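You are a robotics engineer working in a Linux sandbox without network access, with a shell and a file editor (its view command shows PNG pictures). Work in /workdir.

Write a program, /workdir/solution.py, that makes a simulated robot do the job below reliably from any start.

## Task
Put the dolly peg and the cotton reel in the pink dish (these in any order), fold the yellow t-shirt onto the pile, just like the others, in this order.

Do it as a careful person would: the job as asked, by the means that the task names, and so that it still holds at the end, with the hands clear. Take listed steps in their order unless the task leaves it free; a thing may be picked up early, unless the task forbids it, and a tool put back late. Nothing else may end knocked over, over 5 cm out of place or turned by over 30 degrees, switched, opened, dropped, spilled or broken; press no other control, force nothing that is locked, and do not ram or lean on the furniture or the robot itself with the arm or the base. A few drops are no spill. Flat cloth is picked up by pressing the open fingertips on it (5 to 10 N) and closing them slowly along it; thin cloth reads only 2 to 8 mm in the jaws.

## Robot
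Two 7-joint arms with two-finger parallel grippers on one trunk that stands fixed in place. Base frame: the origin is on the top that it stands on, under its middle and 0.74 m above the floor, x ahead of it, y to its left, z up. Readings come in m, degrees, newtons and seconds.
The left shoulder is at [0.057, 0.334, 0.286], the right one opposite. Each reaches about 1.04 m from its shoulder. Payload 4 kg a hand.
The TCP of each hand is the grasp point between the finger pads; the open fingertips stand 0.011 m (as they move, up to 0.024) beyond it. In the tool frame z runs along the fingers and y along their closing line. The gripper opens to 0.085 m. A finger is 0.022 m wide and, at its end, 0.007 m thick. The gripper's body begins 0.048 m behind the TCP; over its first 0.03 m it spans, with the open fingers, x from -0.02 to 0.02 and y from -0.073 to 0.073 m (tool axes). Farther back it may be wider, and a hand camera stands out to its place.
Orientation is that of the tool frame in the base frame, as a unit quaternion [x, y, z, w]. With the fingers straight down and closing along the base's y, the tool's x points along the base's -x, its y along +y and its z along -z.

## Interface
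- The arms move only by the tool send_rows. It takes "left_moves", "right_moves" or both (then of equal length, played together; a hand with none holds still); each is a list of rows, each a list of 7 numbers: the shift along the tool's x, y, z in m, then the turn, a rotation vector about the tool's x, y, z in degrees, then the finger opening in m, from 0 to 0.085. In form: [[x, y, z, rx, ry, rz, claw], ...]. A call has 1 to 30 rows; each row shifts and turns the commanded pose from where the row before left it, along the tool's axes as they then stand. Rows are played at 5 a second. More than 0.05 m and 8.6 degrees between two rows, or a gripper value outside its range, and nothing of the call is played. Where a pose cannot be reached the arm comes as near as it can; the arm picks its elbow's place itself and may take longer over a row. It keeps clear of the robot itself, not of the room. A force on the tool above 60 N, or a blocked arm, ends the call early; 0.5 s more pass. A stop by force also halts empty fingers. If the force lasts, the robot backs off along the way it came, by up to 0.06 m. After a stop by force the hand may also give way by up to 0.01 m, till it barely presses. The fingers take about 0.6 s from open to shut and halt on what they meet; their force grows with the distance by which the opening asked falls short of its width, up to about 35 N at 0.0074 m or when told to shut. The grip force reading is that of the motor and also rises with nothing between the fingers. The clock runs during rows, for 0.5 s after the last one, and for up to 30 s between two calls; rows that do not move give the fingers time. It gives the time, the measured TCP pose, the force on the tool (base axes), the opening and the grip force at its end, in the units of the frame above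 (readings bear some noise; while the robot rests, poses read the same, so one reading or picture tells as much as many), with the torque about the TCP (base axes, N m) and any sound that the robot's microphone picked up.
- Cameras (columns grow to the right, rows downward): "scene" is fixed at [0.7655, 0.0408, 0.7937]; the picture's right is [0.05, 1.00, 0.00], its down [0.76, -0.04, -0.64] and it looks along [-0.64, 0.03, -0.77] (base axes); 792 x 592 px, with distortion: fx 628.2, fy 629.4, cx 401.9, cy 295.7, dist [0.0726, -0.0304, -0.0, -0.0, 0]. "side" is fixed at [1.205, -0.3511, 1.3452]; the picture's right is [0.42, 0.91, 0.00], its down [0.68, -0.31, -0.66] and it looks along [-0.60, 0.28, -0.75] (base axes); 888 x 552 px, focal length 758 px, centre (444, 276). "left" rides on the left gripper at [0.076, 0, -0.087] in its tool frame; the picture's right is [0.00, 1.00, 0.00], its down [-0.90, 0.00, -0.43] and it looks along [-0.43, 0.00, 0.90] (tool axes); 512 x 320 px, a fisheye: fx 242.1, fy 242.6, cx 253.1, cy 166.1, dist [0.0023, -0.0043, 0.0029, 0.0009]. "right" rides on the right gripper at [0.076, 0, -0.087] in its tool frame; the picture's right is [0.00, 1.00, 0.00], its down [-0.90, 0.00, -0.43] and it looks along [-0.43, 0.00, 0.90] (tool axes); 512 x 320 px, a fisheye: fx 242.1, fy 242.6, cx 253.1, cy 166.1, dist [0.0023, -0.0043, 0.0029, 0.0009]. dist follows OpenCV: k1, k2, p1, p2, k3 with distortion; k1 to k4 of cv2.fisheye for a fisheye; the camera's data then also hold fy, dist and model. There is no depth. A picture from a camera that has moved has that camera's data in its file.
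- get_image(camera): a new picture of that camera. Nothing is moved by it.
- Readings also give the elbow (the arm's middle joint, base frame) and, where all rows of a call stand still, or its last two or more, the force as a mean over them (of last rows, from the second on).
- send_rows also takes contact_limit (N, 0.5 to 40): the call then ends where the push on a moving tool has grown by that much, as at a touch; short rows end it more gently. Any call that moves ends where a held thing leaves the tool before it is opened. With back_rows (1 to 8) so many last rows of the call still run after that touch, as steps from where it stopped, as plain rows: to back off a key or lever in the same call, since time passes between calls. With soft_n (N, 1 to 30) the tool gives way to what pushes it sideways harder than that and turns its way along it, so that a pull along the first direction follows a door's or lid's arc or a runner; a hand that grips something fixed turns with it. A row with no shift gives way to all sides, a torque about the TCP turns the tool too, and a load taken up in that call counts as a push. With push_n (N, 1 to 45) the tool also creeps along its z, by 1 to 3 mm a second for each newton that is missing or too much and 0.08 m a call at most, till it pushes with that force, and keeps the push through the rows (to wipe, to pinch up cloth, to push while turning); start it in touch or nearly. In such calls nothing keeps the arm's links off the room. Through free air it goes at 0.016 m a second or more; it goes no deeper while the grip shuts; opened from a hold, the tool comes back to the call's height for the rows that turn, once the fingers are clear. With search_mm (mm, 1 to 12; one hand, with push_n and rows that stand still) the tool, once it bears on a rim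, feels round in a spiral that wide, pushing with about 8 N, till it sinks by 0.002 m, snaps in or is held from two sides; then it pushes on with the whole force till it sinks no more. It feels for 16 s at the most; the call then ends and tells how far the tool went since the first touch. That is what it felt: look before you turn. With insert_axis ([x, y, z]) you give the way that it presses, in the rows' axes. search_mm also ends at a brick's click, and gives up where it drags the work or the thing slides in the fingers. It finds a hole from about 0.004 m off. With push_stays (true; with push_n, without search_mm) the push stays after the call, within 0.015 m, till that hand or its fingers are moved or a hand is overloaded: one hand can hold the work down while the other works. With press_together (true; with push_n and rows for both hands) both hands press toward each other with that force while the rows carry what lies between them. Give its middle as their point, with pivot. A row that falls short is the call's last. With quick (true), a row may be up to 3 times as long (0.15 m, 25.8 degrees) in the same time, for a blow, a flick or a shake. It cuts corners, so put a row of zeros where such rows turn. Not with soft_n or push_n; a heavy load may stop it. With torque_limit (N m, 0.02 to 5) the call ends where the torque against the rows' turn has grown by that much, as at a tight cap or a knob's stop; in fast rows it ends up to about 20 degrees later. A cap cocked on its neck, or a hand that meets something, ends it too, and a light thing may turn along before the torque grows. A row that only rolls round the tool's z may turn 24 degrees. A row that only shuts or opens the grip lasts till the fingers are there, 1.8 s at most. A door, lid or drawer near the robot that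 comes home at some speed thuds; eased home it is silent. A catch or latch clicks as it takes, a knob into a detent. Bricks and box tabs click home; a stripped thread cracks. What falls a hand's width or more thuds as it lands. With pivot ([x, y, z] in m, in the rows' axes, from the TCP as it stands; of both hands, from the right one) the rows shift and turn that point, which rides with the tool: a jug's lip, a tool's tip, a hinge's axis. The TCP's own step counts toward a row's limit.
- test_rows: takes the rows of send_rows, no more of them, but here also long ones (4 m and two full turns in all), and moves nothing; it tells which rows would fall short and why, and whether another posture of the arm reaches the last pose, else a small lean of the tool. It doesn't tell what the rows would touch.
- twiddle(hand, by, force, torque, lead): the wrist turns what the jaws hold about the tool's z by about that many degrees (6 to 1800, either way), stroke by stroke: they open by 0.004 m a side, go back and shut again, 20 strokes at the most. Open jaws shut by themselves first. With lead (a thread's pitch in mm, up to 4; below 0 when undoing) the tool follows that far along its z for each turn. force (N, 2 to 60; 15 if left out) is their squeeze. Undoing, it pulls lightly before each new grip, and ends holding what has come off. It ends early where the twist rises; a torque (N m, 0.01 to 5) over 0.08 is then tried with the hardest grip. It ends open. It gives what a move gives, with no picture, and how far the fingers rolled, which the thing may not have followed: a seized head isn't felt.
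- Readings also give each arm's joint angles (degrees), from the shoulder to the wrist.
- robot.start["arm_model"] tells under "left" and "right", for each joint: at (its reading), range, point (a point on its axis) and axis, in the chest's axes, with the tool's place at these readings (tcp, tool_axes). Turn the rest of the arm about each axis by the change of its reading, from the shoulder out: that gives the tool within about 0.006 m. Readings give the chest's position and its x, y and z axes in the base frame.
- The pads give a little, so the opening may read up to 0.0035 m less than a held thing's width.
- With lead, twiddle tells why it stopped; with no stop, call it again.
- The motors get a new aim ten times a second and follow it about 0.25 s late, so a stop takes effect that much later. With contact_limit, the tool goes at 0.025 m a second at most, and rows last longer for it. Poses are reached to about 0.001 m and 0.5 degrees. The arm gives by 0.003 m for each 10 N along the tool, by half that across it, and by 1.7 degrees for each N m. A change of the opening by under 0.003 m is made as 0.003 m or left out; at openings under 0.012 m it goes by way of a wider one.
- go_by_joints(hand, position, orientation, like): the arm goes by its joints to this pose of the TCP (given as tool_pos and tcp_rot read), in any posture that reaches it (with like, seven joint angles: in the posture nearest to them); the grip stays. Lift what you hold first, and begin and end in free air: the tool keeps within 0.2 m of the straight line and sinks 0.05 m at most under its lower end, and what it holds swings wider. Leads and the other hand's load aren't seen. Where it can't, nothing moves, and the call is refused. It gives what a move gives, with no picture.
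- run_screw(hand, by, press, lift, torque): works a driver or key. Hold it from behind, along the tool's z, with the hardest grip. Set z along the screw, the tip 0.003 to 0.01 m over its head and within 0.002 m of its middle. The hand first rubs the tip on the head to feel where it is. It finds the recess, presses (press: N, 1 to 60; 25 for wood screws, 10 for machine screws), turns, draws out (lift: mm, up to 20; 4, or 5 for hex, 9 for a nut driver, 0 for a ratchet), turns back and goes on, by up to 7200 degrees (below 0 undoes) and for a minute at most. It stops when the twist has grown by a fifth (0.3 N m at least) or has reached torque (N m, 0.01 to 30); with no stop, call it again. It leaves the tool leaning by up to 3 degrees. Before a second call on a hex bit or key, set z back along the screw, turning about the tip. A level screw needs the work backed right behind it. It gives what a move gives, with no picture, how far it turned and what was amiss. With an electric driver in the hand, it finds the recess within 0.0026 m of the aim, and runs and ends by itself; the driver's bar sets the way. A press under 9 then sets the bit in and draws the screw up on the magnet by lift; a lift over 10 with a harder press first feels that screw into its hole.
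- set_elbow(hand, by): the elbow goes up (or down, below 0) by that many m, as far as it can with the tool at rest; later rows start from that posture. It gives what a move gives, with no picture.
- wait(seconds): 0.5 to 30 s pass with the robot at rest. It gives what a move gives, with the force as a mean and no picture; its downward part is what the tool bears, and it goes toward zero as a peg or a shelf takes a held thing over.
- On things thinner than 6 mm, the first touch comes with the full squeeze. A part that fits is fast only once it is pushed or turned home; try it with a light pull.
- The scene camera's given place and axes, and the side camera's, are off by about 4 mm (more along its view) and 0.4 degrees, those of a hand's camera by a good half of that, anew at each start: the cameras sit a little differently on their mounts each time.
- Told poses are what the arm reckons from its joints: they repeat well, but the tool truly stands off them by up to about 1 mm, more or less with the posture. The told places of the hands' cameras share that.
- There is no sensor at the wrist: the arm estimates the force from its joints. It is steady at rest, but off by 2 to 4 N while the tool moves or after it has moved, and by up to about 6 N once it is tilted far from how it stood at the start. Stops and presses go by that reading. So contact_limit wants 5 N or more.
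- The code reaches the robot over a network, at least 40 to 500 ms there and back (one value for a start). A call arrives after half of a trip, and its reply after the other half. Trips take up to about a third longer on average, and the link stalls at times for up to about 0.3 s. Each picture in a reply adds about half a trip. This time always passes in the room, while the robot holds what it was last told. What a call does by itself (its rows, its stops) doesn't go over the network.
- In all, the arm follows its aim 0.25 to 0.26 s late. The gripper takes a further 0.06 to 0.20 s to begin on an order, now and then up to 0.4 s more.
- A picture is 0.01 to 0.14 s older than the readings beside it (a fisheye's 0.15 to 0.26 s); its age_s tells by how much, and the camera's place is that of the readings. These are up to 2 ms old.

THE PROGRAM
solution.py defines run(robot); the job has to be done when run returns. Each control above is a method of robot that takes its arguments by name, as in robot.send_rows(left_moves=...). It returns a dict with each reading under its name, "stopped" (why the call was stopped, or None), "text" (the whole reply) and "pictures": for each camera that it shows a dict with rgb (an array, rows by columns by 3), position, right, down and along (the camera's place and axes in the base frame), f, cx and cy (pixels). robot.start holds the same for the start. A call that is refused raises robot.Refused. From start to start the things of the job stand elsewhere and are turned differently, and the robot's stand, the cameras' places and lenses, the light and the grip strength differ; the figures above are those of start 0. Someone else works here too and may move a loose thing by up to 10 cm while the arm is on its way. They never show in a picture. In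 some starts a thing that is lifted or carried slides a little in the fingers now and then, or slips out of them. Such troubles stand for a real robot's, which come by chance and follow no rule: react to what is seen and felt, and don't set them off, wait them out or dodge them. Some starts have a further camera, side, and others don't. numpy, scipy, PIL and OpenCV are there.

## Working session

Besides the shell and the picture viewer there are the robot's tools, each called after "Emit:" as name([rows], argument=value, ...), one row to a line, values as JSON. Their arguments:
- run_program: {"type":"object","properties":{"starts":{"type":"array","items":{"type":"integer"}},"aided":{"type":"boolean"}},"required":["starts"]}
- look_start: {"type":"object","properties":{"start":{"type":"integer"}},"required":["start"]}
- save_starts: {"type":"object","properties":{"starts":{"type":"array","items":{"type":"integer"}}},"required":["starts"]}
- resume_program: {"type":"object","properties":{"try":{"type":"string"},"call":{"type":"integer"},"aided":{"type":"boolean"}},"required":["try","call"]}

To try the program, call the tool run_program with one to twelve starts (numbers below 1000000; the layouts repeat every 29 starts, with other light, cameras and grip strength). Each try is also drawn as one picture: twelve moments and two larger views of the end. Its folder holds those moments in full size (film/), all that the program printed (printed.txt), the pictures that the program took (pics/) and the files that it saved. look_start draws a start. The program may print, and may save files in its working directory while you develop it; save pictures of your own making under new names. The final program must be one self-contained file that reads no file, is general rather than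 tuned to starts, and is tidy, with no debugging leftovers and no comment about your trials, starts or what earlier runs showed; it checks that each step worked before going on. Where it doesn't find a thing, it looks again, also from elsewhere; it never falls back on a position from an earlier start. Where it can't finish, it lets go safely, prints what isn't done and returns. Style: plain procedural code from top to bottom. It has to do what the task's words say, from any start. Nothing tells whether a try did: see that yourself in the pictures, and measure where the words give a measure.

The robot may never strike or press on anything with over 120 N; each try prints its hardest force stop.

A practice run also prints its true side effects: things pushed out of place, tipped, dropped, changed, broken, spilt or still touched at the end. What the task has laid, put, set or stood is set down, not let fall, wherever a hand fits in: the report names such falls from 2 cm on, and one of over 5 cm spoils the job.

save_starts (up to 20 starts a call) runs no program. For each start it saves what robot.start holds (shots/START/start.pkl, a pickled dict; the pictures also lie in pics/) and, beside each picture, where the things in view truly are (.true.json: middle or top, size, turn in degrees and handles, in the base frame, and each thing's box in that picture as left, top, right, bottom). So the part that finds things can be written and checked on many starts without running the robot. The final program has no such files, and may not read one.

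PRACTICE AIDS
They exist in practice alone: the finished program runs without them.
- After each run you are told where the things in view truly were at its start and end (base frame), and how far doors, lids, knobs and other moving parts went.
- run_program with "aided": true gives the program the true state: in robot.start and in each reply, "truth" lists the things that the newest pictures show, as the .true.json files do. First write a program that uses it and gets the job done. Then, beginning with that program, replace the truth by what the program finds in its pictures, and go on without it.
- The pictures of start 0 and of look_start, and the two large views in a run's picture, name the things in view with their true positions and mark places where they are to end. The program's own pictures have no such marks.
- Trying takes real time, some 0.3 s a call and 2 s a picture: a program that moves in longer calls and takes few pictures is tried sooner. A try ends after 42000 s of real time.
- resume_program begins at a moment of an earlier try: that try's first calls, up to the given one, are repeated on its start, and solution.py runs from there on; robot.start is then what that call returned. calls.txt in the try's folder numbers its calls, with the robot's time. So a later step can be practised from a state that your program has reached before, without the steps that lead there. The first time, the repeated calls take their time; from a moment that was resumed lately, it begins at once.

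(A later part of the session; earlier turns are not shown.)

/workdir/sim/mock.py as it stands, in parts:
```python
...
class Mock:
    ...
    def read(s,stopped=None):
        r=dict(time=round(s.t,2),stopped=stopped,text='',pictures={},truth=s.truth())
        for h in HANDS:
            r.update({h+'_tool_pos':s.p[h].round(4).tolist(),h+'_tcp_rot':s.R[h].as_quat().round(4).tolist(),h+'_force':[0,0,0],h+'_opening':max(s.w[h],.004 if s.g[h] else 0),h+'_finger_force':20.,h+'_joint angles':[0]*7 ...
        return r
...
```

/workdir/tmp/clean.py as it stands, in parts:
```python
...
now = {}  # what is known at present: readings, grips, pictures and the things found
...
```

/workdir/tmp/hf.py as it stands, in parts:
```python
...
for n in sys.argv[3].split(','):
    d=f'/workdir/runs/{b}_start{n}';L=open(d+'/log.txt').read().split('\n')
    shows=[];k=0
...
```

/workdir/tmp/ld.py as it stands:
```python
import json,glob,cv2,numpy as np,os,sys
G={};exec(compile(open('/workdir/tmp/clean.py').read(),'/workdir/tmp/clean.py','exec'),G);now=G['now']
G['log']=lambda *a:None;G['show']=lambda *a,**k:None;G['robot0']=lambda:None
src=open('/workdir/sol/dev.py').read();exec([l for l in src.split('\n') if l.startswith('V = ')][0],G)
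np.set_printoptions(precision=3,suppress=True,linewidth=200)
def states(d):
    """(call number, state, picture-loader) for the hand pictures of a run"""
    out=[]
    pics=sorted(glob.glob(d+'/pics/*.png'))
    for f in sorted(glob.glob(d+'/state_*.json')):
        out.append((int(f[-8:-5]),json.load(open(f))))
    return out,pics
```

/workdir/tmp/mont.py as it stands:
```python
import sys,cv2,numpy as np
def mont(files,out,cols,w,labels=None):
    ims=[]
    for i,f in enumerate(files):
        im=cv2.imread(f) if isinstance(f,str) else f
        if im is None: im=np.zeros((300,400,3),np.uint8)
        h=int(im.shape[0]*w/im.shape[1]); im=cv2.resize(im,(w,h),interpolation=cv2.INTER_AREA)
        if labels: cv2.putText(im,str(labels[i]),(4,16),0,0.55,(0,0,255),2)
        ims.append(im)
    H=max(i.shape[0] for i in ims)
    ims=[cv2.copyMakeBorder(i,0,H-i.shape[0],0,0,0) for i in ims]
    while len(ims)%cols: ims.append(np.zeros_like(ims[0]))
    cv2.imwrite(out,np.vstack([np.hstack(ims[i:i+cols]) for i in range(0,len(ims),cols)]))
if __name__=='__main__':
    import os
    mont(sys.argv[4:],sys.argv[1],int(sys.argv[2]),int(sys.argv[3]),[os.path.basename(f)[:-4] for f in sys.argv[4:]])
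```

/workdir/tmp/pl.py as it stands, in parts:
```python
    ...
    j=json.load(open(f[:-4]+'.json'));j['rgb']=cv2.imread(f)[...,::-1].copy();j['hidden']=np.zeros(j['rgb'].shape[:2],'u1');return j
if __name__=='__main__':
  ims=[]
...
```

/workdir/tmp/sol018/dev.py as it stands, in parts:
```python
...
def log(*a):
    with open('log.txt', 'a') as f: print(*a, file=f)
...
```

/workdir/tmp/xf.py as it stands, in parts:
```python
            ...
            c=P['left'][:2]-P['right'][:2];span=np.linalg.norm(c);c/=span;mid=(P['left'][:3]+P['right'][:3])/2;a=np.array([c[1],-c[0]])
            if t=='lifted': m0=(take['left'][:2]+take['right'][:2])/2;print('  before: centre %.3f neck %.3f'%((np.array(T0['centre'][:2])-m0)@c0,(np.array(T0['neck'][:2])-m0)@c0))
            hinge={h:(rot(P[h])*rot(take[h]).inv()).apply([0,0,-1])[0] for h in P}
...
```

View /workdir/tmp/o.png

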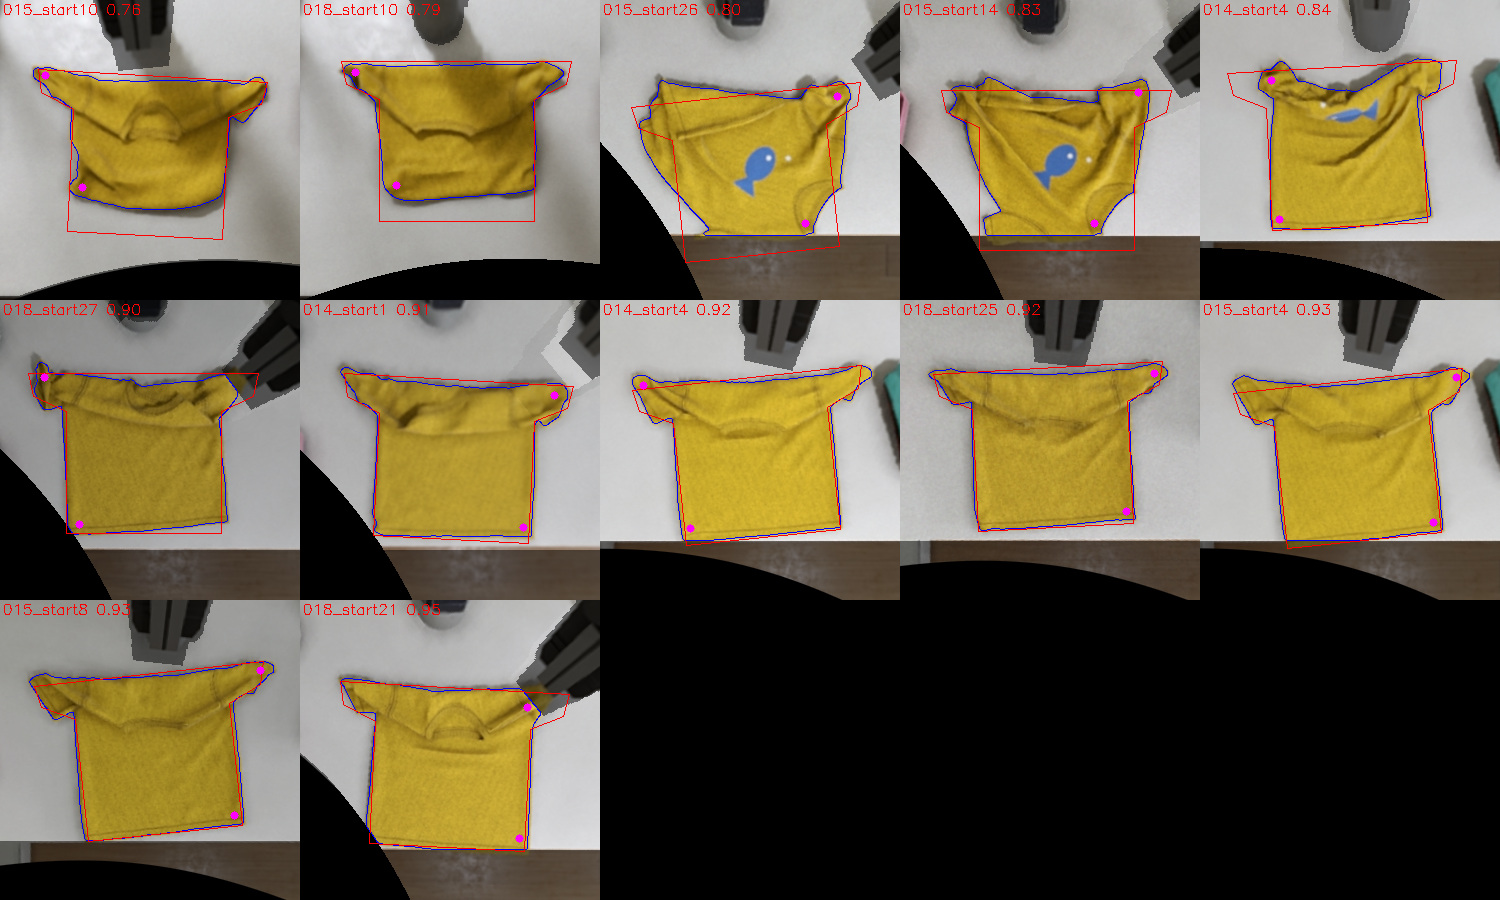

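```bash
cd /workdir/runs; grep -B22 "^SHOW tee" 018_start21/log.txt | cut -c1-170;  grep -B16 "^SHOW tee" 018_start27/log.txt | cut -c1-170; cat /workdir/tmp/ed.py
```

```text
      r [0.1543, -0.1647, 0.0434] F[0.6, 1.1, 0.4] o0.004 g33.2 q[46, 32, -13, 136, 8, 31, 4]
105 t=211.2 real=2342 let_go/put_down/fold_sides {'left_moves': 1, 'right_moves': 1}
      l [0.1583, 0.2066, 0.0421] F[-0.8, 0.1, -0.7] o0.03 g0.0 q[30, 37, -25, 137, 20, 35, 72]
      r [0.1543, -0.1649, 0.0433] F[0.5, 1.1, 0.4] o0.03 g0.1 q[46, 32, -13, 136, 8, 31, 4]
106 t=212.5 real=2376 let_go/put_down/fold_sides {'left_moves': 3, 'right_moves': 3}
      l [0.1705, 0.1936, 0.1522] F[0.8, 0.9, -0.4] o0.03 g0.1 q[20, 20, -35, 127, 8, 60, 83]
      r [0.1624, -0.1547, 0.1537] F[-0.7, 1.3, -0.2] o0.03 g0.1 q[41, 15, -18, 127, 2, 56, 10]
107 t=216.8 real=2390 look_over/fold_sides/fold_shirt {'left_moves': 13, 'right_moves': 13}
      l [0.3087, -0.0033, 0.4219] F[-2.3, 0.3, 1.2] o0.0 g26.3 q[37, 16, -23, 68, 6, 97, -5]
      r [0.4609, -0.3409, 0.383] F[-1.0, 1.2, 0.7] o0.0 g27.2 q[8, 12, 12, 79, -2, 89, -1]
108 t=0.0 real=2393 take_picture/look_over/fold_sides/fold_shirt {'camera': 'left'}
109 t=218.2 real=2397 look_over/fold_sides/fold_shirt {'left_moves': 1, 'right_moves': 1}
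      l [0.3133, 0.0129, 0.4224] F[0.6, 0.2, 2.2] o0.0 g26.4 q[35, 14, -22, 70, 6, 97, -5]
      r [0.4601, -0.3398, 0.3839] F[-0.5, 1.9, -0.6] o0.0 g27.4 q[8, 12, 12, 79, -2, 89, -1]
110 t=0.0 real=2400 take_picture/look_over/fold_sides/fold_shirt {'camera': 'left'}
111 t=219.7 real=2404 look_over/fold_sides/fold_shirt {'left_moves': 1, 'right_moves': 1}
      l [0.319, 0.0193, 0.4233] F[-1.3, -0.7, 0.2] o0.0 g26.8 q[34, 14, -22, 70, 5, 97, -4]
      r [0.4602, -0.3397, 0.3845] F[-0.7, 1.4, -0.4] o0.0 g26.9 q[8, 12, 12, 79, -2, 89, 0]
112 t=0.0 real=2407 take_picture/look_over/fold_sides/fold_shirt {'camera': 'left'}
113 t=0.0 real=2411 show/find_side/<genexpr>/spread {'camera': 'scene'}
SHOW side 1 0.42 0.99 0.268 {'centre': [0.282, 0.022, 0.005], 'own_corners': [[0.5, 0.175, 0.0], [0.477, -0.15, 0.011], [0.167, -0.195, 0.008], [0.145, 0.217, 0.004]], 'n
SHOW side -1 0.40 1.00 0.269 {'centre': [0.282, 0.022, 0.005], 'own_corners': [[0.5, 0.175, 0.0], [0.477, -0.15, 0.011], [0.167, -0.195, 0.008], [0.145, 0.217, 0.004]], '
SHOW tee 0.95 {'centre': [0.282, 0.022, 0.005], 'own_corners': [[0.5, 0.175, 0.0], [0.477, -0.15, 0.011], [0.167, -0.195, 0.008], [0.145, 0.217, 0.004]], 'neck': [0.265, 
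      r [0.1556, -0.1393, 0.1544] F[0.5, 0.8, 0.2] o0.03 g0.1 q[68, 13, 4, 128, 0, 55, -115]
214 t=491.0 real=12073 look_over/fold_sides/fold_shirt {'left_moves': 11, 'right_moves': 11}
      l [0.3108, -0.0033, 0.4202] F[-0.8, 1.1, -1.9] o0.0 g19.6 q[36, 16, -24, 68, 7, 98, -6]
      r [0.541, -0.3002, 0.3819] F[-0.2, 1.1, -0.1] o0.0 g19.5 q[11, 24, 13, 63, -5, 94, -2]
215 t=0.0 real=12076 take_picture/look_over/fold_sides/fold_shirt {'camera': 'left'}
216 t=492.6 real=12081 look_over/fold_sides/fold_shirt {'left_moves': 2, 'right_moves': 2}
      l [0.293, 0.0211, 0.4221] F[0.3, 1.4, -1.7] o0.0 g19.9 q[34, 12, -24, 73, 5, 96, -4]
      r [0.4594, -0.2993, 0.3839] F[1.6, 0.4, 1.0] o0.0 g20.1 q[13, 12, 12, 79, -3, 89, -4]
217 t=0.0 real=12083 take_picture/look_over/fold_sides/fold_shirt {'camera': 'left'}
218 t=493.8 real=12087 look_over/fold_sides/fold_shirt {'left_moves': 1, 'right_moves': 1}
      l [0.2847, 0.0345, 0.4229] F[-0.1, 1.1, -1.9] o0.0 g19.4 q[33, 9, -24, 76, 4, 96, -3]
      r [0.4599, -0.2992, 0.3837] F[0.7, 0.7, 1.2] o0.0 g19.4 q[14, 12, 12, 79, -2, 90, -4]
219 t=0.0 real=12089 take_picture/look_over/fold_sides/fold_shirt {'camera': 'left'}
220 t=0.0 real=12093 show/find_side/<genexpr>/spread {'camera': 'side'}
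SHOW side 1 0.52 0.82 0.273 {'centre': [0.254, 0.005, 0.007], 'own_corners': [[0.463, -0.145, 0.002], [0.435, 0.176, 0.011], [0.146, 0.205, 0.008], [0.122, -0.192, 0.034]
SHOW side -1 0.50 1.00 0.254 {'centre': [0.254, 0.005, 0.007], 'own_corners': [[0.463, -0.145, 0.002], [0.435, 0.176, 0.011], [0.146, 0.205, 0.008], [0.122, -0.192, 0.034
SHOW tee 0.90 {'centre': [0.254, 0.005, 0.007], 'own_corners': [[0.463, -0.145, 0.002], [0.435, 0.176, 0.011], [0.146, 0.205, 0.008], [0.122, -0.192, 0.034]], 'neck': [0.
def sub(fn, old, new):
    fn='/workdir/sol/'+fn
    s=open(fn).read()
    assert s.count(old)==1, (fn, old, s.count(old))
    open(fn,'w').write(s.replace(old,new))
def subdef(fn, name, new):
    fn='/workdir/sol/'+fn
    s=open(fn).read()
    a=s.index('def '+name+'(')
    b=s.find('\n\n\n',a)
    if b<0: b=len(s.rstrip('\n'))
    open(fn,'w').write(s[:a]+new.strip('\n')+s[b:])
```

```bash
cd /workdir/tmp; cat > strips.py <<'E'
from ld import *
import re,ast
def masks(r,lo,hi):
    d='/workdir/runs/'+r;L=open(d+'/log.txt').read().split('\n');i=0;ex=None
    for l in L:
        if l.startswith('LOOK'): ex=l
        if not l.startswith('SHOW'): continue
        i+=1
        if l.split()[1]=='folded' and lo<float(l.split()[3])<hi:
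            im=cv2.imread(d+'/v%02d_folded_top.png'%i);e=((im==(255,0,0)).all(-1)|(im==(0,0,255)).all(-1))
            hsv=cv2.cvtColor(im,cv2.COLOR_BGR2HSV);m=((hsv[...,0]>19)&(hsv[...,0]<35)&(hsv[...,1]>140)|(im==(255,0,0)).all(-1)).astype('u1')
            m=cv2.morphologyEx(m,cv2.MORPH_CLOSE,np.ones((5,5)));m=cv2.morphologyEx(m,cv2.MORPH_OPEN,np.ones((3,3)))
            yield l,ex,m>0,ast.literal_eval(l[l.index('{'):])
if __name__=='__main__':
  for r in sys.argv[1:]:
    for l,ex,m,T in masks(r,.35,.5):
        p=np.argwhere(m)*.002;p+=np.array(T['centre'][:2])-p.mean(0)
        fr,s=G['box_of'](p);neck=np.array(T['neck'][:2])
        if (fr[0]-neck)@G['unit'](fr[1])<0: fr=(fr[0],fr[1]+np.pi)
        sg=np.sign(G['unit'](fr[1]-np.pi/2)[0]);a,b=(G['local'](fr,p)*[sg,1]).T;n=G['local'](fr,neck)*[sg,1]
        print(r,l[12:28],ex.split()[2],'ex',ex.split()[8],'neck %.3f'%n[0],*['[%.3f %.3f]'%(a[abs(b-t)<.005].min(),a[abs(b-t)<.005].max()) for t in(-.165,-.1,0,.1,.175)],'hem',(G['local'](fr,np.array(T['own_corners'])[:,:2])*[sg,1])[:,0])
E
python strips.py $(cd ../runs; ls -d 015_* 018_*)
```

```text
Traceback (most recent call last):
  File "/workdir/tmp/strips.py", line 21, in <module>
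    print(r,l[12:28],ex.split()[2],'ex',ex.split()[8],'neck %.3f'%n[0],*['[%.3f %.3f]'%(a[abs(b-t)<.005].min(),a[abs(b-t)<.005].max()) for t in(-.165,-.1,0,.1,.175)],'hem',(G['local'](fr,np.array(T['own_corners'])[:,:2])*[sg,1])[:,0])
                                                                                        ~~~~~~~~~~~~~~~~~~~~^^
ValueError: zero-size array to reduction operation minimum which has no identity
```

```bash
cd /workdir/tmp; sed -i 's/\.min(),a\[abs(b-t)<.005\].max())/.min(initial=9),a[abs(b-t)<.005].max(initial=-9))/' strips.py; sed -i 's/p=np.argwhere(m)\*.002;/m=G["blobs"]({"cell":.002},m,.004)[0];p=np.argwhere(m)*.002;/' strips.py; python strips.py $(cd ../runs; ls -d 015_* 018_*)
```

```text
015_start15 0.175 0.414 1.00 0.91/0.81 ex -0.017 neck 0.007 [-0.089 0.091] [-0.085 0.091] [-0.084 0.083] [-0.088 0.087] [-0.090 0.087] hem [-0.024  0.061  0.002 -0.044]
015_start17 0.177 0.402 0.96 0.89/0.79 ex -0.002 neck 0.006 [-0.093 0.091] [-0.084 0.082] [-0.081 0.085] [-0.082 0.092] [-0.085 0.091] hem [ 0.055 -0.034 -0.037 -0.001]
015_start19 0.175 0.418 1.01 0.93/0.81 ex 0.005 neck 0.000 [-0.091 0.091] [-0.085 0.089] [-0.083 0.087] [-0.085 0.087] [-0.089 0.091] hem [-0.044  0.035 -0.016  0.033]
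015_start8 0.180 0.423 1.00 0.94/0.81 ex -0.016 neck -0.005 [-0.084 0.090] [-0.086 0.090] [-0.087 0.089] [-0.088 0.094] [-0.090 0.094] hem [-0.038  0.059 -0.02   0.044]
015_start9 0.178 0.412 0.98 0.92/0.81 ex -0.003 neck -0.002 [-0.091 0.087] [-0.088 0.085] [-0.087 0.083] [-0.090 0.090] [-0.091 0.089] hem [ 0.056 -0.037  0.029 -0.018]
018_start0 0.176 0.407 0.92 0.84/0.82 ex 0.007 neck 0.002 [-0.091 0.094] [-0.081 0.089] [-0.068 0.089] [-0.065 0.092] [-0.055 0.090] hem [ 0.068  0.015  0.033 -0.016]
018_start16 0.168 0.410 0.92 0.94/0.79 ex -0.011 neck 0.012 [-0.078 0.070] [-0.075 0.074] [-0.073 0.075] [-0.085 0.075] [-0.093 0.091] hem [-0.054  0.044 -0.007  0.055]
018_start18 0.178 0.398 0.93 0.86/0.81 ex 0.004 neck 0.004 [-0.095 0.095] [-0.087 0.087] [-0.075 0.085] [-0.067 0.087] [-0.057 0.091] hem [ 0.002  0.085 -0.015  0.024]
018_start20 0.174 0.409 0.98 0.91/0.79 ex 0.004 neck 0.005 [-0.087 0.093] [-0.082 0.086] [-0.074 0.086] [-0.083 0.086] [-0.091 0.089] hem [ 0.041 -0.044  0.031 -0.016]
018_start21 0.163 0.414 0.97 0.86/0.78 ex -0.020 neck -0.014 [-0.084 0.077] [-0.079 0.073] [-0.076 0.076] [-0.080 0.080] [-0.087 0.085] hem [ 0.048 -0.028  0.043 -0.013]
018_start23 0.184 0.409 0.97 0.91/0.79 ex 0.001 neck 0.002 [-0.086 0.098] [-0.082 0.090] [-0.081 0.087] [-0.088 0.091] [-0.094 0.096] hem [ 0.064 -0.034  0.032 -0.01 ]
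018_start24 0.175 0.404 0.95 0.92/0.79 ex 0.000 neck 0.002 [-0.093 0.090] [-0.085 0.078] [-0.079 0.084] [-0.077 0.090] [-0.077 0.088] hem [ 0.07  -0.019  0.036 -0.012]
018_start25 0.165 0.420 0.99 0.91/0.81 ex -0.029 neck -0.022 [-0.080 0.086] [-0.080 0.080] [-0.080 0.080] [-0.087 0.082] [-0.084 0.086] hem [-0.037  0.019 -0.014  0.048]
018_start27 0.167 0.412 0.98 0.92/0.79 ex -0.004 neck 0.014 [-0.085 0.087] [-0.082 0.082] [-0.074 0.080] [-0.082 0.082] [-0.083 0.086] hem [-0.047  0.052 -0.012  0.022]
018_start28 0.168 0.415 0.95 0.91/0.79 ex 0.009 neck 0.012 [-0.088 0.086] [-0.078 0.084] [-0.068 0.084] [-0.070 0.084] [-0.072 0.086] hem [-0.021  0.047 -0.029  0.049]
```

```bash
cd /workdir/runs; grep -v "get_image" 018_start11/log.txt | cut -c1-230 | sed -n '14,110p'; cat 018_start11/printed.txt
```

```text
8 t=0.0 real=63 take_picture/survey {'camera': 'right'}
9 t=25.7 real=75 rest/survey {'left_moves': 7, 'right_moves': 7}
      l [0.4607, 0.2624, 0.3833] F[-2.7, 1.0, -1.0] o0.0 g18.9 q[18, 12, 12, 78, -2, 90, -7]
      r [0.4608, -0.2587, 0.3842] F[-0.3, -0.1, -1.6] o0.0 g18.0 q[17, 12, 10, 78, -2, 90, -8]
table (array([-0.088, -0.446]), array([0.622, 0.942])) (array([-0.108, -0.466]), array([0.642, 0.972]))
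10 t=29.5 real=87 look_at/find/find_dish {'left_moves': 11}
      l [0.2288, 0.6515, 0.2083] F[-1.5, 0.5, -1.8] o0.0 g18.9 q[-28, 16, 43, 111, -13, 57, 16]
11 t=0.0 real=91 take_picture/look_at/find/find_dish {'camera': 'left'}
near dish ((array([0.229, 0.673]), np.float64(2.9059732045705586)), np.float64(0.9346473029045643))
12 t=33.8 real=102 rest/find/put_in_dish {'left_moves': 11}
      l [0.4613, 0.2581, 0.3848] F[-0.3, 1.4, -1.2] o0.0 g19.3 q[17, 13, 9, 78, -2, 90, -8]
13 t=36.4 real=110 look_at/find/put_in_dish {'right_moves': 4}
      r [0.3134, -0.2417, 0.354] F[0.5, -0.1, -2.4] o0.0 g17.9 q[22, -6, 3, 104, 0, 82, 1]
14 t=0.0 real=114 take_picture/look_at/find/put_in_dish {'camera': 'right'}
15 t=39.7 real=122 rest/find/put_in_dish {'right_moves': 4}
      r [0.4582, -0.2598, 0.3846] F[1.2, -2.4, -3.5] o0.0 g18.3 q[16, 13, 9, 78, -2, 90, -8]
16 t=43.0 real=132 look_at/find/put_in_dish {'left_moves': 7}
      l [0.3095, 0.0735, 0.3522] F[-0.2, 0.0, -1.5] o0.0 g19.0 q[37, 7, -10, 91, 2, 82, -1]
17 t=0.0 real=136 take_picture/look_at/find/put_in_dish {'camera': 'left'}
18 t=47.4 real=147 look_at/find/put_in_dish {'left_moves': 9}
      l [0.3141, 0.416, 0.3536] F[-1.9, 2.3, -1.2] o0.0 g19.5 q[10, -8, 25, 104, 3, 82, -3]
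19 t=0.0 real=149 take_picture/look_at/find/put_in_dish {'camera': 'left'}
20 t=52.4 real=165 look_at/find/put_in_dish {'left_moves': 12}
      l [-0.0015, 0.5216, 0.2065] F[0.4, 1.4, -0.6] o0.0 g19.6 q[-24, -26, 61, 135, 26, 61, -39]
21 t=0.0 real=168 take_picture/look_at/find/put_in_dish {'camera': 'left'}
near reel ((array([0.012, 0.525]), np.float64(3.141592653589793)), np.float64(0.7599993896484376))
22 t=55.1 real=176 take_small/put_in_dish {'left_moves': 2}
      l [0.01, 0.531, 0.1531] F[-2.5, 0.7, -1.5] o0.0576 g0.0 q[16, -32, 101, 130, 30, 62, -40]
23 t=0.0 real=179 take_picture/take_small/put_in_dish {'camera': 'left'}
24 t=58.1 real=187 take_small/put_in_dish {'left_moves': 2}
      l [0.0055, 0.5294, 0.0833] F[-1.4, 0.6, -0.4] o0.0576 g0.1 q[26, -40, 116, 136, 43, 50, -49]
25 t=0.0 real=190 take_picture/take_small/put_in_dish {'camera': 'left'}
26 t=64.0 real=204 rest/put_in_dish {'left_moves': 16}
      l [0.4606, 0.2594, 0.3826] F[-2.5, 0.1, -0.7] o0.0576 g0.0 q[22, 13, 16, 78, -4, 90, -6]
27 t=0.0 real=207 take_picture/put_in_dish {'camera': 'left'}
28 t=0.0 real=210 take_picture/put_in_dish {'camera': 'right'}
29 t=69.9 real=222 look_at/find_dish/put_in_dish {'left_moves': 12}
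      l [0.2254, 0.6588, 0.2072] F[-0.4, -0.4, -1.8] o0.0 g19.8 q[-26, 18, 49, 111, -16, 58, 19]
30 t=0.0 real=225 take_picture/look_at/find_dish/put_in_dish {'camera': 'left'}
31 t=75.0 real=240 rest/find/put_in_dish {'left_moves': 12}
      l [0.4607, 0.2622, 0.3827] F[-0.2, 1.5, -0.4] o0.0 g19.2 q[22, 12, 16, 79, -3, 89, -6]
32 t=77.0 real=246 look_at/find/put_in_dish {'right_moves': 4}
      r [0.3134, -0.2414, 0.3531] F[1.6, -1.1, -1.1] o0.0 g18.1 q[21, -6, 2, 104, 0, 82, 0]
33 t=0.0 real=248 take_picture/look_at/find/put_in_dish {'camera': 'right'}
34 t=79.8 real=255 rest/find/put_in_dish {'right_moves': 4}
      r [0.461, -0.2595, 0.3837] F[0.7, -1.1, -2.2] o0.0 g18.3 q[15, 13, 8, 78, -2, 90, -8]
35 t=82.3 real=262 look_at/find/put_in_dish {'left_moves': 7}
      l [0.309, 0.0736, 0.355] F[-0.1, 2.0, -1.3] o0.0 g19.2 q[42, 6, -4, 91, 0, 83, 0]
36 t=0.0 real=266 take_picture/look_at/find/put_in_dish {'camera': 'left'}
37 t=86.8 real=278 look_at/find/put_in_dish {'left_moves': 9}
      l [0.3143, 0.4154, 0.3543] F[-2.1, 0.5, -0.7] o0.0 g19.2 q[16, -8, 30, 104, 4, 83, -5]
38 t=0.0 real=281 take_picture/look_at/find/put_in_dish {'camera': 'left'}
39 t=90.4 real=292 look_at/find/put_in_dish {'left_moves': 8}
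      l [0.3076, 0.7546, 0.3528] F[-1.9, 0.8, -0.7] o0.0 g19.9 q[-31, 30, 54, 67, -25, 94, 20]
40 t=0.0 real=295 take_picture/look_at/find/put_in_dish {'camera': 'left'}
41 t=95.6 real=310 rest/find/put_in_dish {'left_moves': 12}
      l [0.4587, 0.2604, 0.381] F[0.4, 0.7, -2.2] o0.0 g19.2 q[34, 13, 32, 80, -6, 89, -3]
42 t=98.5 real=320 stand_up/unwind/rest/find {'hand': 'left'}
      l [0.4586, 0.2597, 0.3808] F[-1.0, 0.5, -0.7] o0.0 g19.0 q[18, 12, 10, 79, -2, 89, -8]
43 t=102.5 real=334 look_at/find/put_in_dish {'right_moves': 11}
      r [0.1049, -0.1432, 0.3371] F[1.5, -0.8, -1.6] o0.0 g18.0 q[46, -4, -28, 107, -1, 92, 4]
44 t=0.0 real=337 take_picture/look_at/find/put_in_dish {'camera': 'right'}
45 t=107.3 real=351 rest/find/put_in_dish {'right_moves': 11}
      r [0.4593, -0.259, 0.3837] F[1.9, 1.1, -2.5] o0.0 g18.1 q[14, 12, 6, 78, -1, 89, -8]
46 t=111.0 real=363 look_at/find/put_in_dish {'left_moves': 10}
      l [0.0886, 0.0726, 0.3539] F[-1.9, 1.6, -0.1] o0.0 g19.1 q[48, -8, -30, 104, -4, 83, -22]
47 t=0.0 real=366 take_picture/look_at/find/put_in_dish {'camera': 'left'}
   STRAIN left 2.65 4 / 7 [ 0.099  0.363  0.32   0.56  -0.373 -0.378]
48 t=117.3 real=385 look_at/find/put_in_dish {'left_moves': 22}
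      l [0.1038, 0.2968, 0.3434] F[0.5, -1.0, 0.7] o0.0 g19.2 q[63, -23, 14, 120, 2, 102, -64]
      # left hand out of reach, approached as far as the arm can: row 11 (row 11: the arm would meet the robot's body; short by 0.007 m and 3.0 degrees)
49 t=118.6 real=391 look_at/find/put_in_dish {'left_moves': 11}
      l [0.103, 0.2988, 0.3432] F[1.1, 0.4, -0.8] o0.0 g19.4 q[62, -23, 14, 120, 2, 102, -64]
      # left hand out of reach, approached as far as the arm can: row 1 (row 1: the arm would meet the robot's body; short by 0.014 m and 7.0 degrees)
50 t=120.0 real=395 look_at/find/put_in_dish {'left_moves': 11}
      l [0.103, 0.2987, 0.3432] F[1.0, 0.5, -0.9] o0.0 g19.4 q[62, -23, 14, 120, 2, 102, -64]
      # left hand out of reach, approached as far as the arm can: row 1 (row 1: the arm would meet the robot's body; short by 0.017 m and 7.0 degrees)
51 t=121.3 real=399 look_at/find/put_in_dish {'left_moves': 11}
      l [0.103, 0.2987, 0.3432] F[1.0, 0.4, -0.9] o0.0 g19.2 q[62, -23, 14, 120, 2, 102, -64]
      # left hand out of reach, approached as far as the arm can: row 1 (row 1: the arm would meet the robot's body; short by 0.018 m and 7.0 degrees)
52 t=122.5 real=403 look_at/find/put_in_dish {'left_moves': 11}
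      l [0.103, 0.2987, 0.3432] F[1.2, 0.6, -0.8] o0.0 g19.5 q[62, -23, 14, 120, 2, 102, -64]
      # left hand out of reach, approached as far as the arm can: row 1 (row 1: the arm would meet the robot's body; short by 0.018 m and 7.0 degrees)
53 t=123.6 real=407 look_at/find/put_in_dish {'left_moves': 11}
      l [0.103, 0.2987, 0.3432] F[1.0, 0.3, -0.7] o0.0 g19.4 q[62, -23, 14, 120, 2, 102, -64]
      # left hand out of reach, approached as far as the arm can: row 1 (row 1: the arm would meet the robot's body; short by 0.018 m and 7.0 degrees)
54 t=124.9 real=412 look_at/find/put_in_dish {'left_moves': 11}
      l [0.103, 0.2987, 0.3432] F[1.0, 0.5, -0.9] o0.0 g18.7 q[62, -23, 14, 120, 2, 102, -64]
      # left hand out of reach, approached as far as the arm can: row 1 (row 1: the arm would meet the robot's body; short by 0.018 m and 7.0 degrees)
55 t=126.1 real=416 look_at/find/put_in_dish {'left_moves': 11}
      l [0.103, 0.2987, 0.3432] F[1.0, 0.4, -0.8] o0.0 g19.9 q[62, -23, 14, 120, 2, 102, -64]
      # left hand out of reach, approached as far as the arm can: row 1 (row 1: the arm would meet the robot's body; short by 0.018 m and 7.0 degrees)
56 t=0.0 real=419 take_picture/look_at/find/put_in_dish {'camera': 'left'}
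   STRAIN left 7.53 0 / 7 [ 0.097  0.304  0.321  0.244 -0.269  0.21 ]
57 t=128.1 real=424 look_at/find/put_in_dish {'left_moves': 14}
      l [0.103, 0.2987, 0.3432] F[1.2, 0.4, -0.8] o0.0 g19.6 q[62, -23, 14, 120, 2, 102, -64]
      # left hand out of reach, approached as far as the arm can: row 1 (row 1: the arm would meet the robot's body; short by 0.022 m and 8.0 degrees)
Not done: the reel is not in the dish; the t-shirt is not folded onto the pile
```

```bash
cd /workdir/tmp; python - <<'E'
from ld import *
G['begin'].__globals__['note']=lambda r:None
now.update(room=(np.array([-.108,-.466]),np.array([.642,.972])),left=G['rest_pose']('left'),right=G['rest_pose']('right'),grip={'left':0,'right':0})
for p in [(-.005,.436),(.01,.53),(0.0,.46),(.06,.45),(.15,.42),(.18,.33),(.14,.25),(0,.22)]:
    for hand in('left','right'):
        P=G['level_poses']([*p,.004],np.radians(np.arange(0,180,15)),np.radians(np.arange(-45,46,7.5)))
        t,c=G['easiest'](hand,P,G['rest_pose'](G['OTHER'][hand]))
        print(p,hand,t,round(c,2),end=' | ')
    print(G['look_pose']('left',np.array(p),.3),G['look_pose']('left',np.array(p),.45)[1])
E
cat /workdir/sim/two.sh; sed -n 1,60p /workdir/sim/go.py; ls /workdir/sim
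```

```text
(-0.005, 0.436) left [-0.005  0.436  0.004  1.309 -0.169 -0.632] 0.26 | (-0.005, 0.436) right [-0.005  0.436  0.004  2.88  -0.632  0.169] 7.14 | (array([-0.004,  0.42 ,  0.183,  1.615,  0.   ,  0.   ]), np.float64(4.421282636366266)) 0.22605308519739226
(0.01, 0.53) left [ 0.01   0.53   0.004  1.833  0.068 -0.253] 0.04 | (0.01, 0.53) right [ 0.01   0.53   0.004  2.356 -0.555  0.555] 2.3 | (array([0.014, 0.514, 0.183, 1.821, 0.   , 0.   ]), np.float64(0.0)) 0.0
(0.0, 0.46) left [ 0.     0.46   0.004  1.571 -0.    -0.524] 0.16 | (0.0, 0.46) right [ 0.     0.46   0.004 -0.524 -0.567  0.327] 4.61 | (array([0.013, 0.451, 0.183, 2.539, 0.   , 0.   ]), np.float64(1.6693913671753602)) 0.03624218444601671
(0.06, 0.45) left [ 0.06   0.45   0.004  1.571 -0.    -0.524] 0.24 | (0.06, 0.45) right [ 0.06   0.45   0.004 -0.524 -0.567  0.327] 4.74 | (array([ 0.06 ,  0.482,  0.181,  1.571, -0.   , -0.262]), np.float64(0.04112335167120565)) 0.04112335167120565
(0.15, 0.42) left [ 0.15   0.42   0.004  0.785 -0.37  -0.37 ] 0.16 | (0.15, 0.42) right [ 0.15   0.42   0.004 -0.524 -0.567  0.327] 0.38 | (array([ 0.173,  0.442,  0.181,  0.763, -0.189, -0.181]), np.float64(0.04112335167120564)) 0.04112335167120564
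(0.18, 0.33) left [ 0.18   0.33   0.004  0.    -0.524 -0.   ] 0.18 | (0.18, 0.33) right [ 0.18   0.33   0.004  0.    -0.131 -0.   ] 0.03 | (array([ 0.212,  0.329,  0.181, -0.033, -0.262,  0.009]), np.float64(0.04112335167120564)) 0.04112335167120564
(0.14, 0.25) left [ 0.14   0.25   0.004 -0.785 -0.37   0.37 ] 0.24 | (0.14, 0.25) right [ 0.14   0.25   0.004 -1.047 -0.131  0.227] 0.04 | (array([ 0.162,  0.227,  0.181, -0.81 , -0.181,  0.19 ]), np.float64(0.04112335167120565)) 0.04112335167120565
(0, 0.22) left [ 0.     0.22   0.004 -1.047 -0.327  0.567] 0.26 | (0, 0.22) right [ 0.     0.22   0.004 -0.785 -0.37   0.37 ] 0.41 | (array([-0.001,  0.236,  0.183, -1.532,  0.   ,  0.   ]), np.float64(3.035567891847784)) 0.1263936287359251
cd /workdir/sim; prog=$1; shift
for n in "$@"; do timeout 560 python $prog $n > ../tmp/m$n.txt 2>&1 & done; wait
for n in "$@"; do echo "== $n"; uniq ../tmp/m$n.txt | cut -c1-200 | tail -6; grep -E "^LOOK|^AGAIN|^SHOW|^STEP|^pair|STRAIN|^grips|^transfer|^END|Error|line " ../tmp/mock/x_start$n/log.txt | sed -e "s/{'centre.*//" | cut -c1-200; done
import sys,os
from mock import *
from mont import mont
n=int(sys.argv[1]);seed=int(sys.argv[2]) if len(sys.argv)>2 else 0
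d=f'/workdir/tmp/mock/x_start{n}';os.makedirs(d,exist_ok=True);os.chdir(d);os.system('rm -f *')
G={};exec(compile(open('/workdir/solution.py').read(),'/workdir/solution.py','exec'),G)
m=Mock(n,seed=seed);t=time.time();G['run'](m);print('sim %.0f real %.0f calls %d'%(m.t,time.time()-t,m.calls))
if m.film: mont(m.film[-48:],'film.png',8,250)
cloth.py
go.py
go2.py
go3.py
go4.py
heap0.npy
jit.py
many.sh
mock.py
r6.sh
t1.py
t2.py
t3.py
t4.py
t5.py
t6.py
two.sh
```

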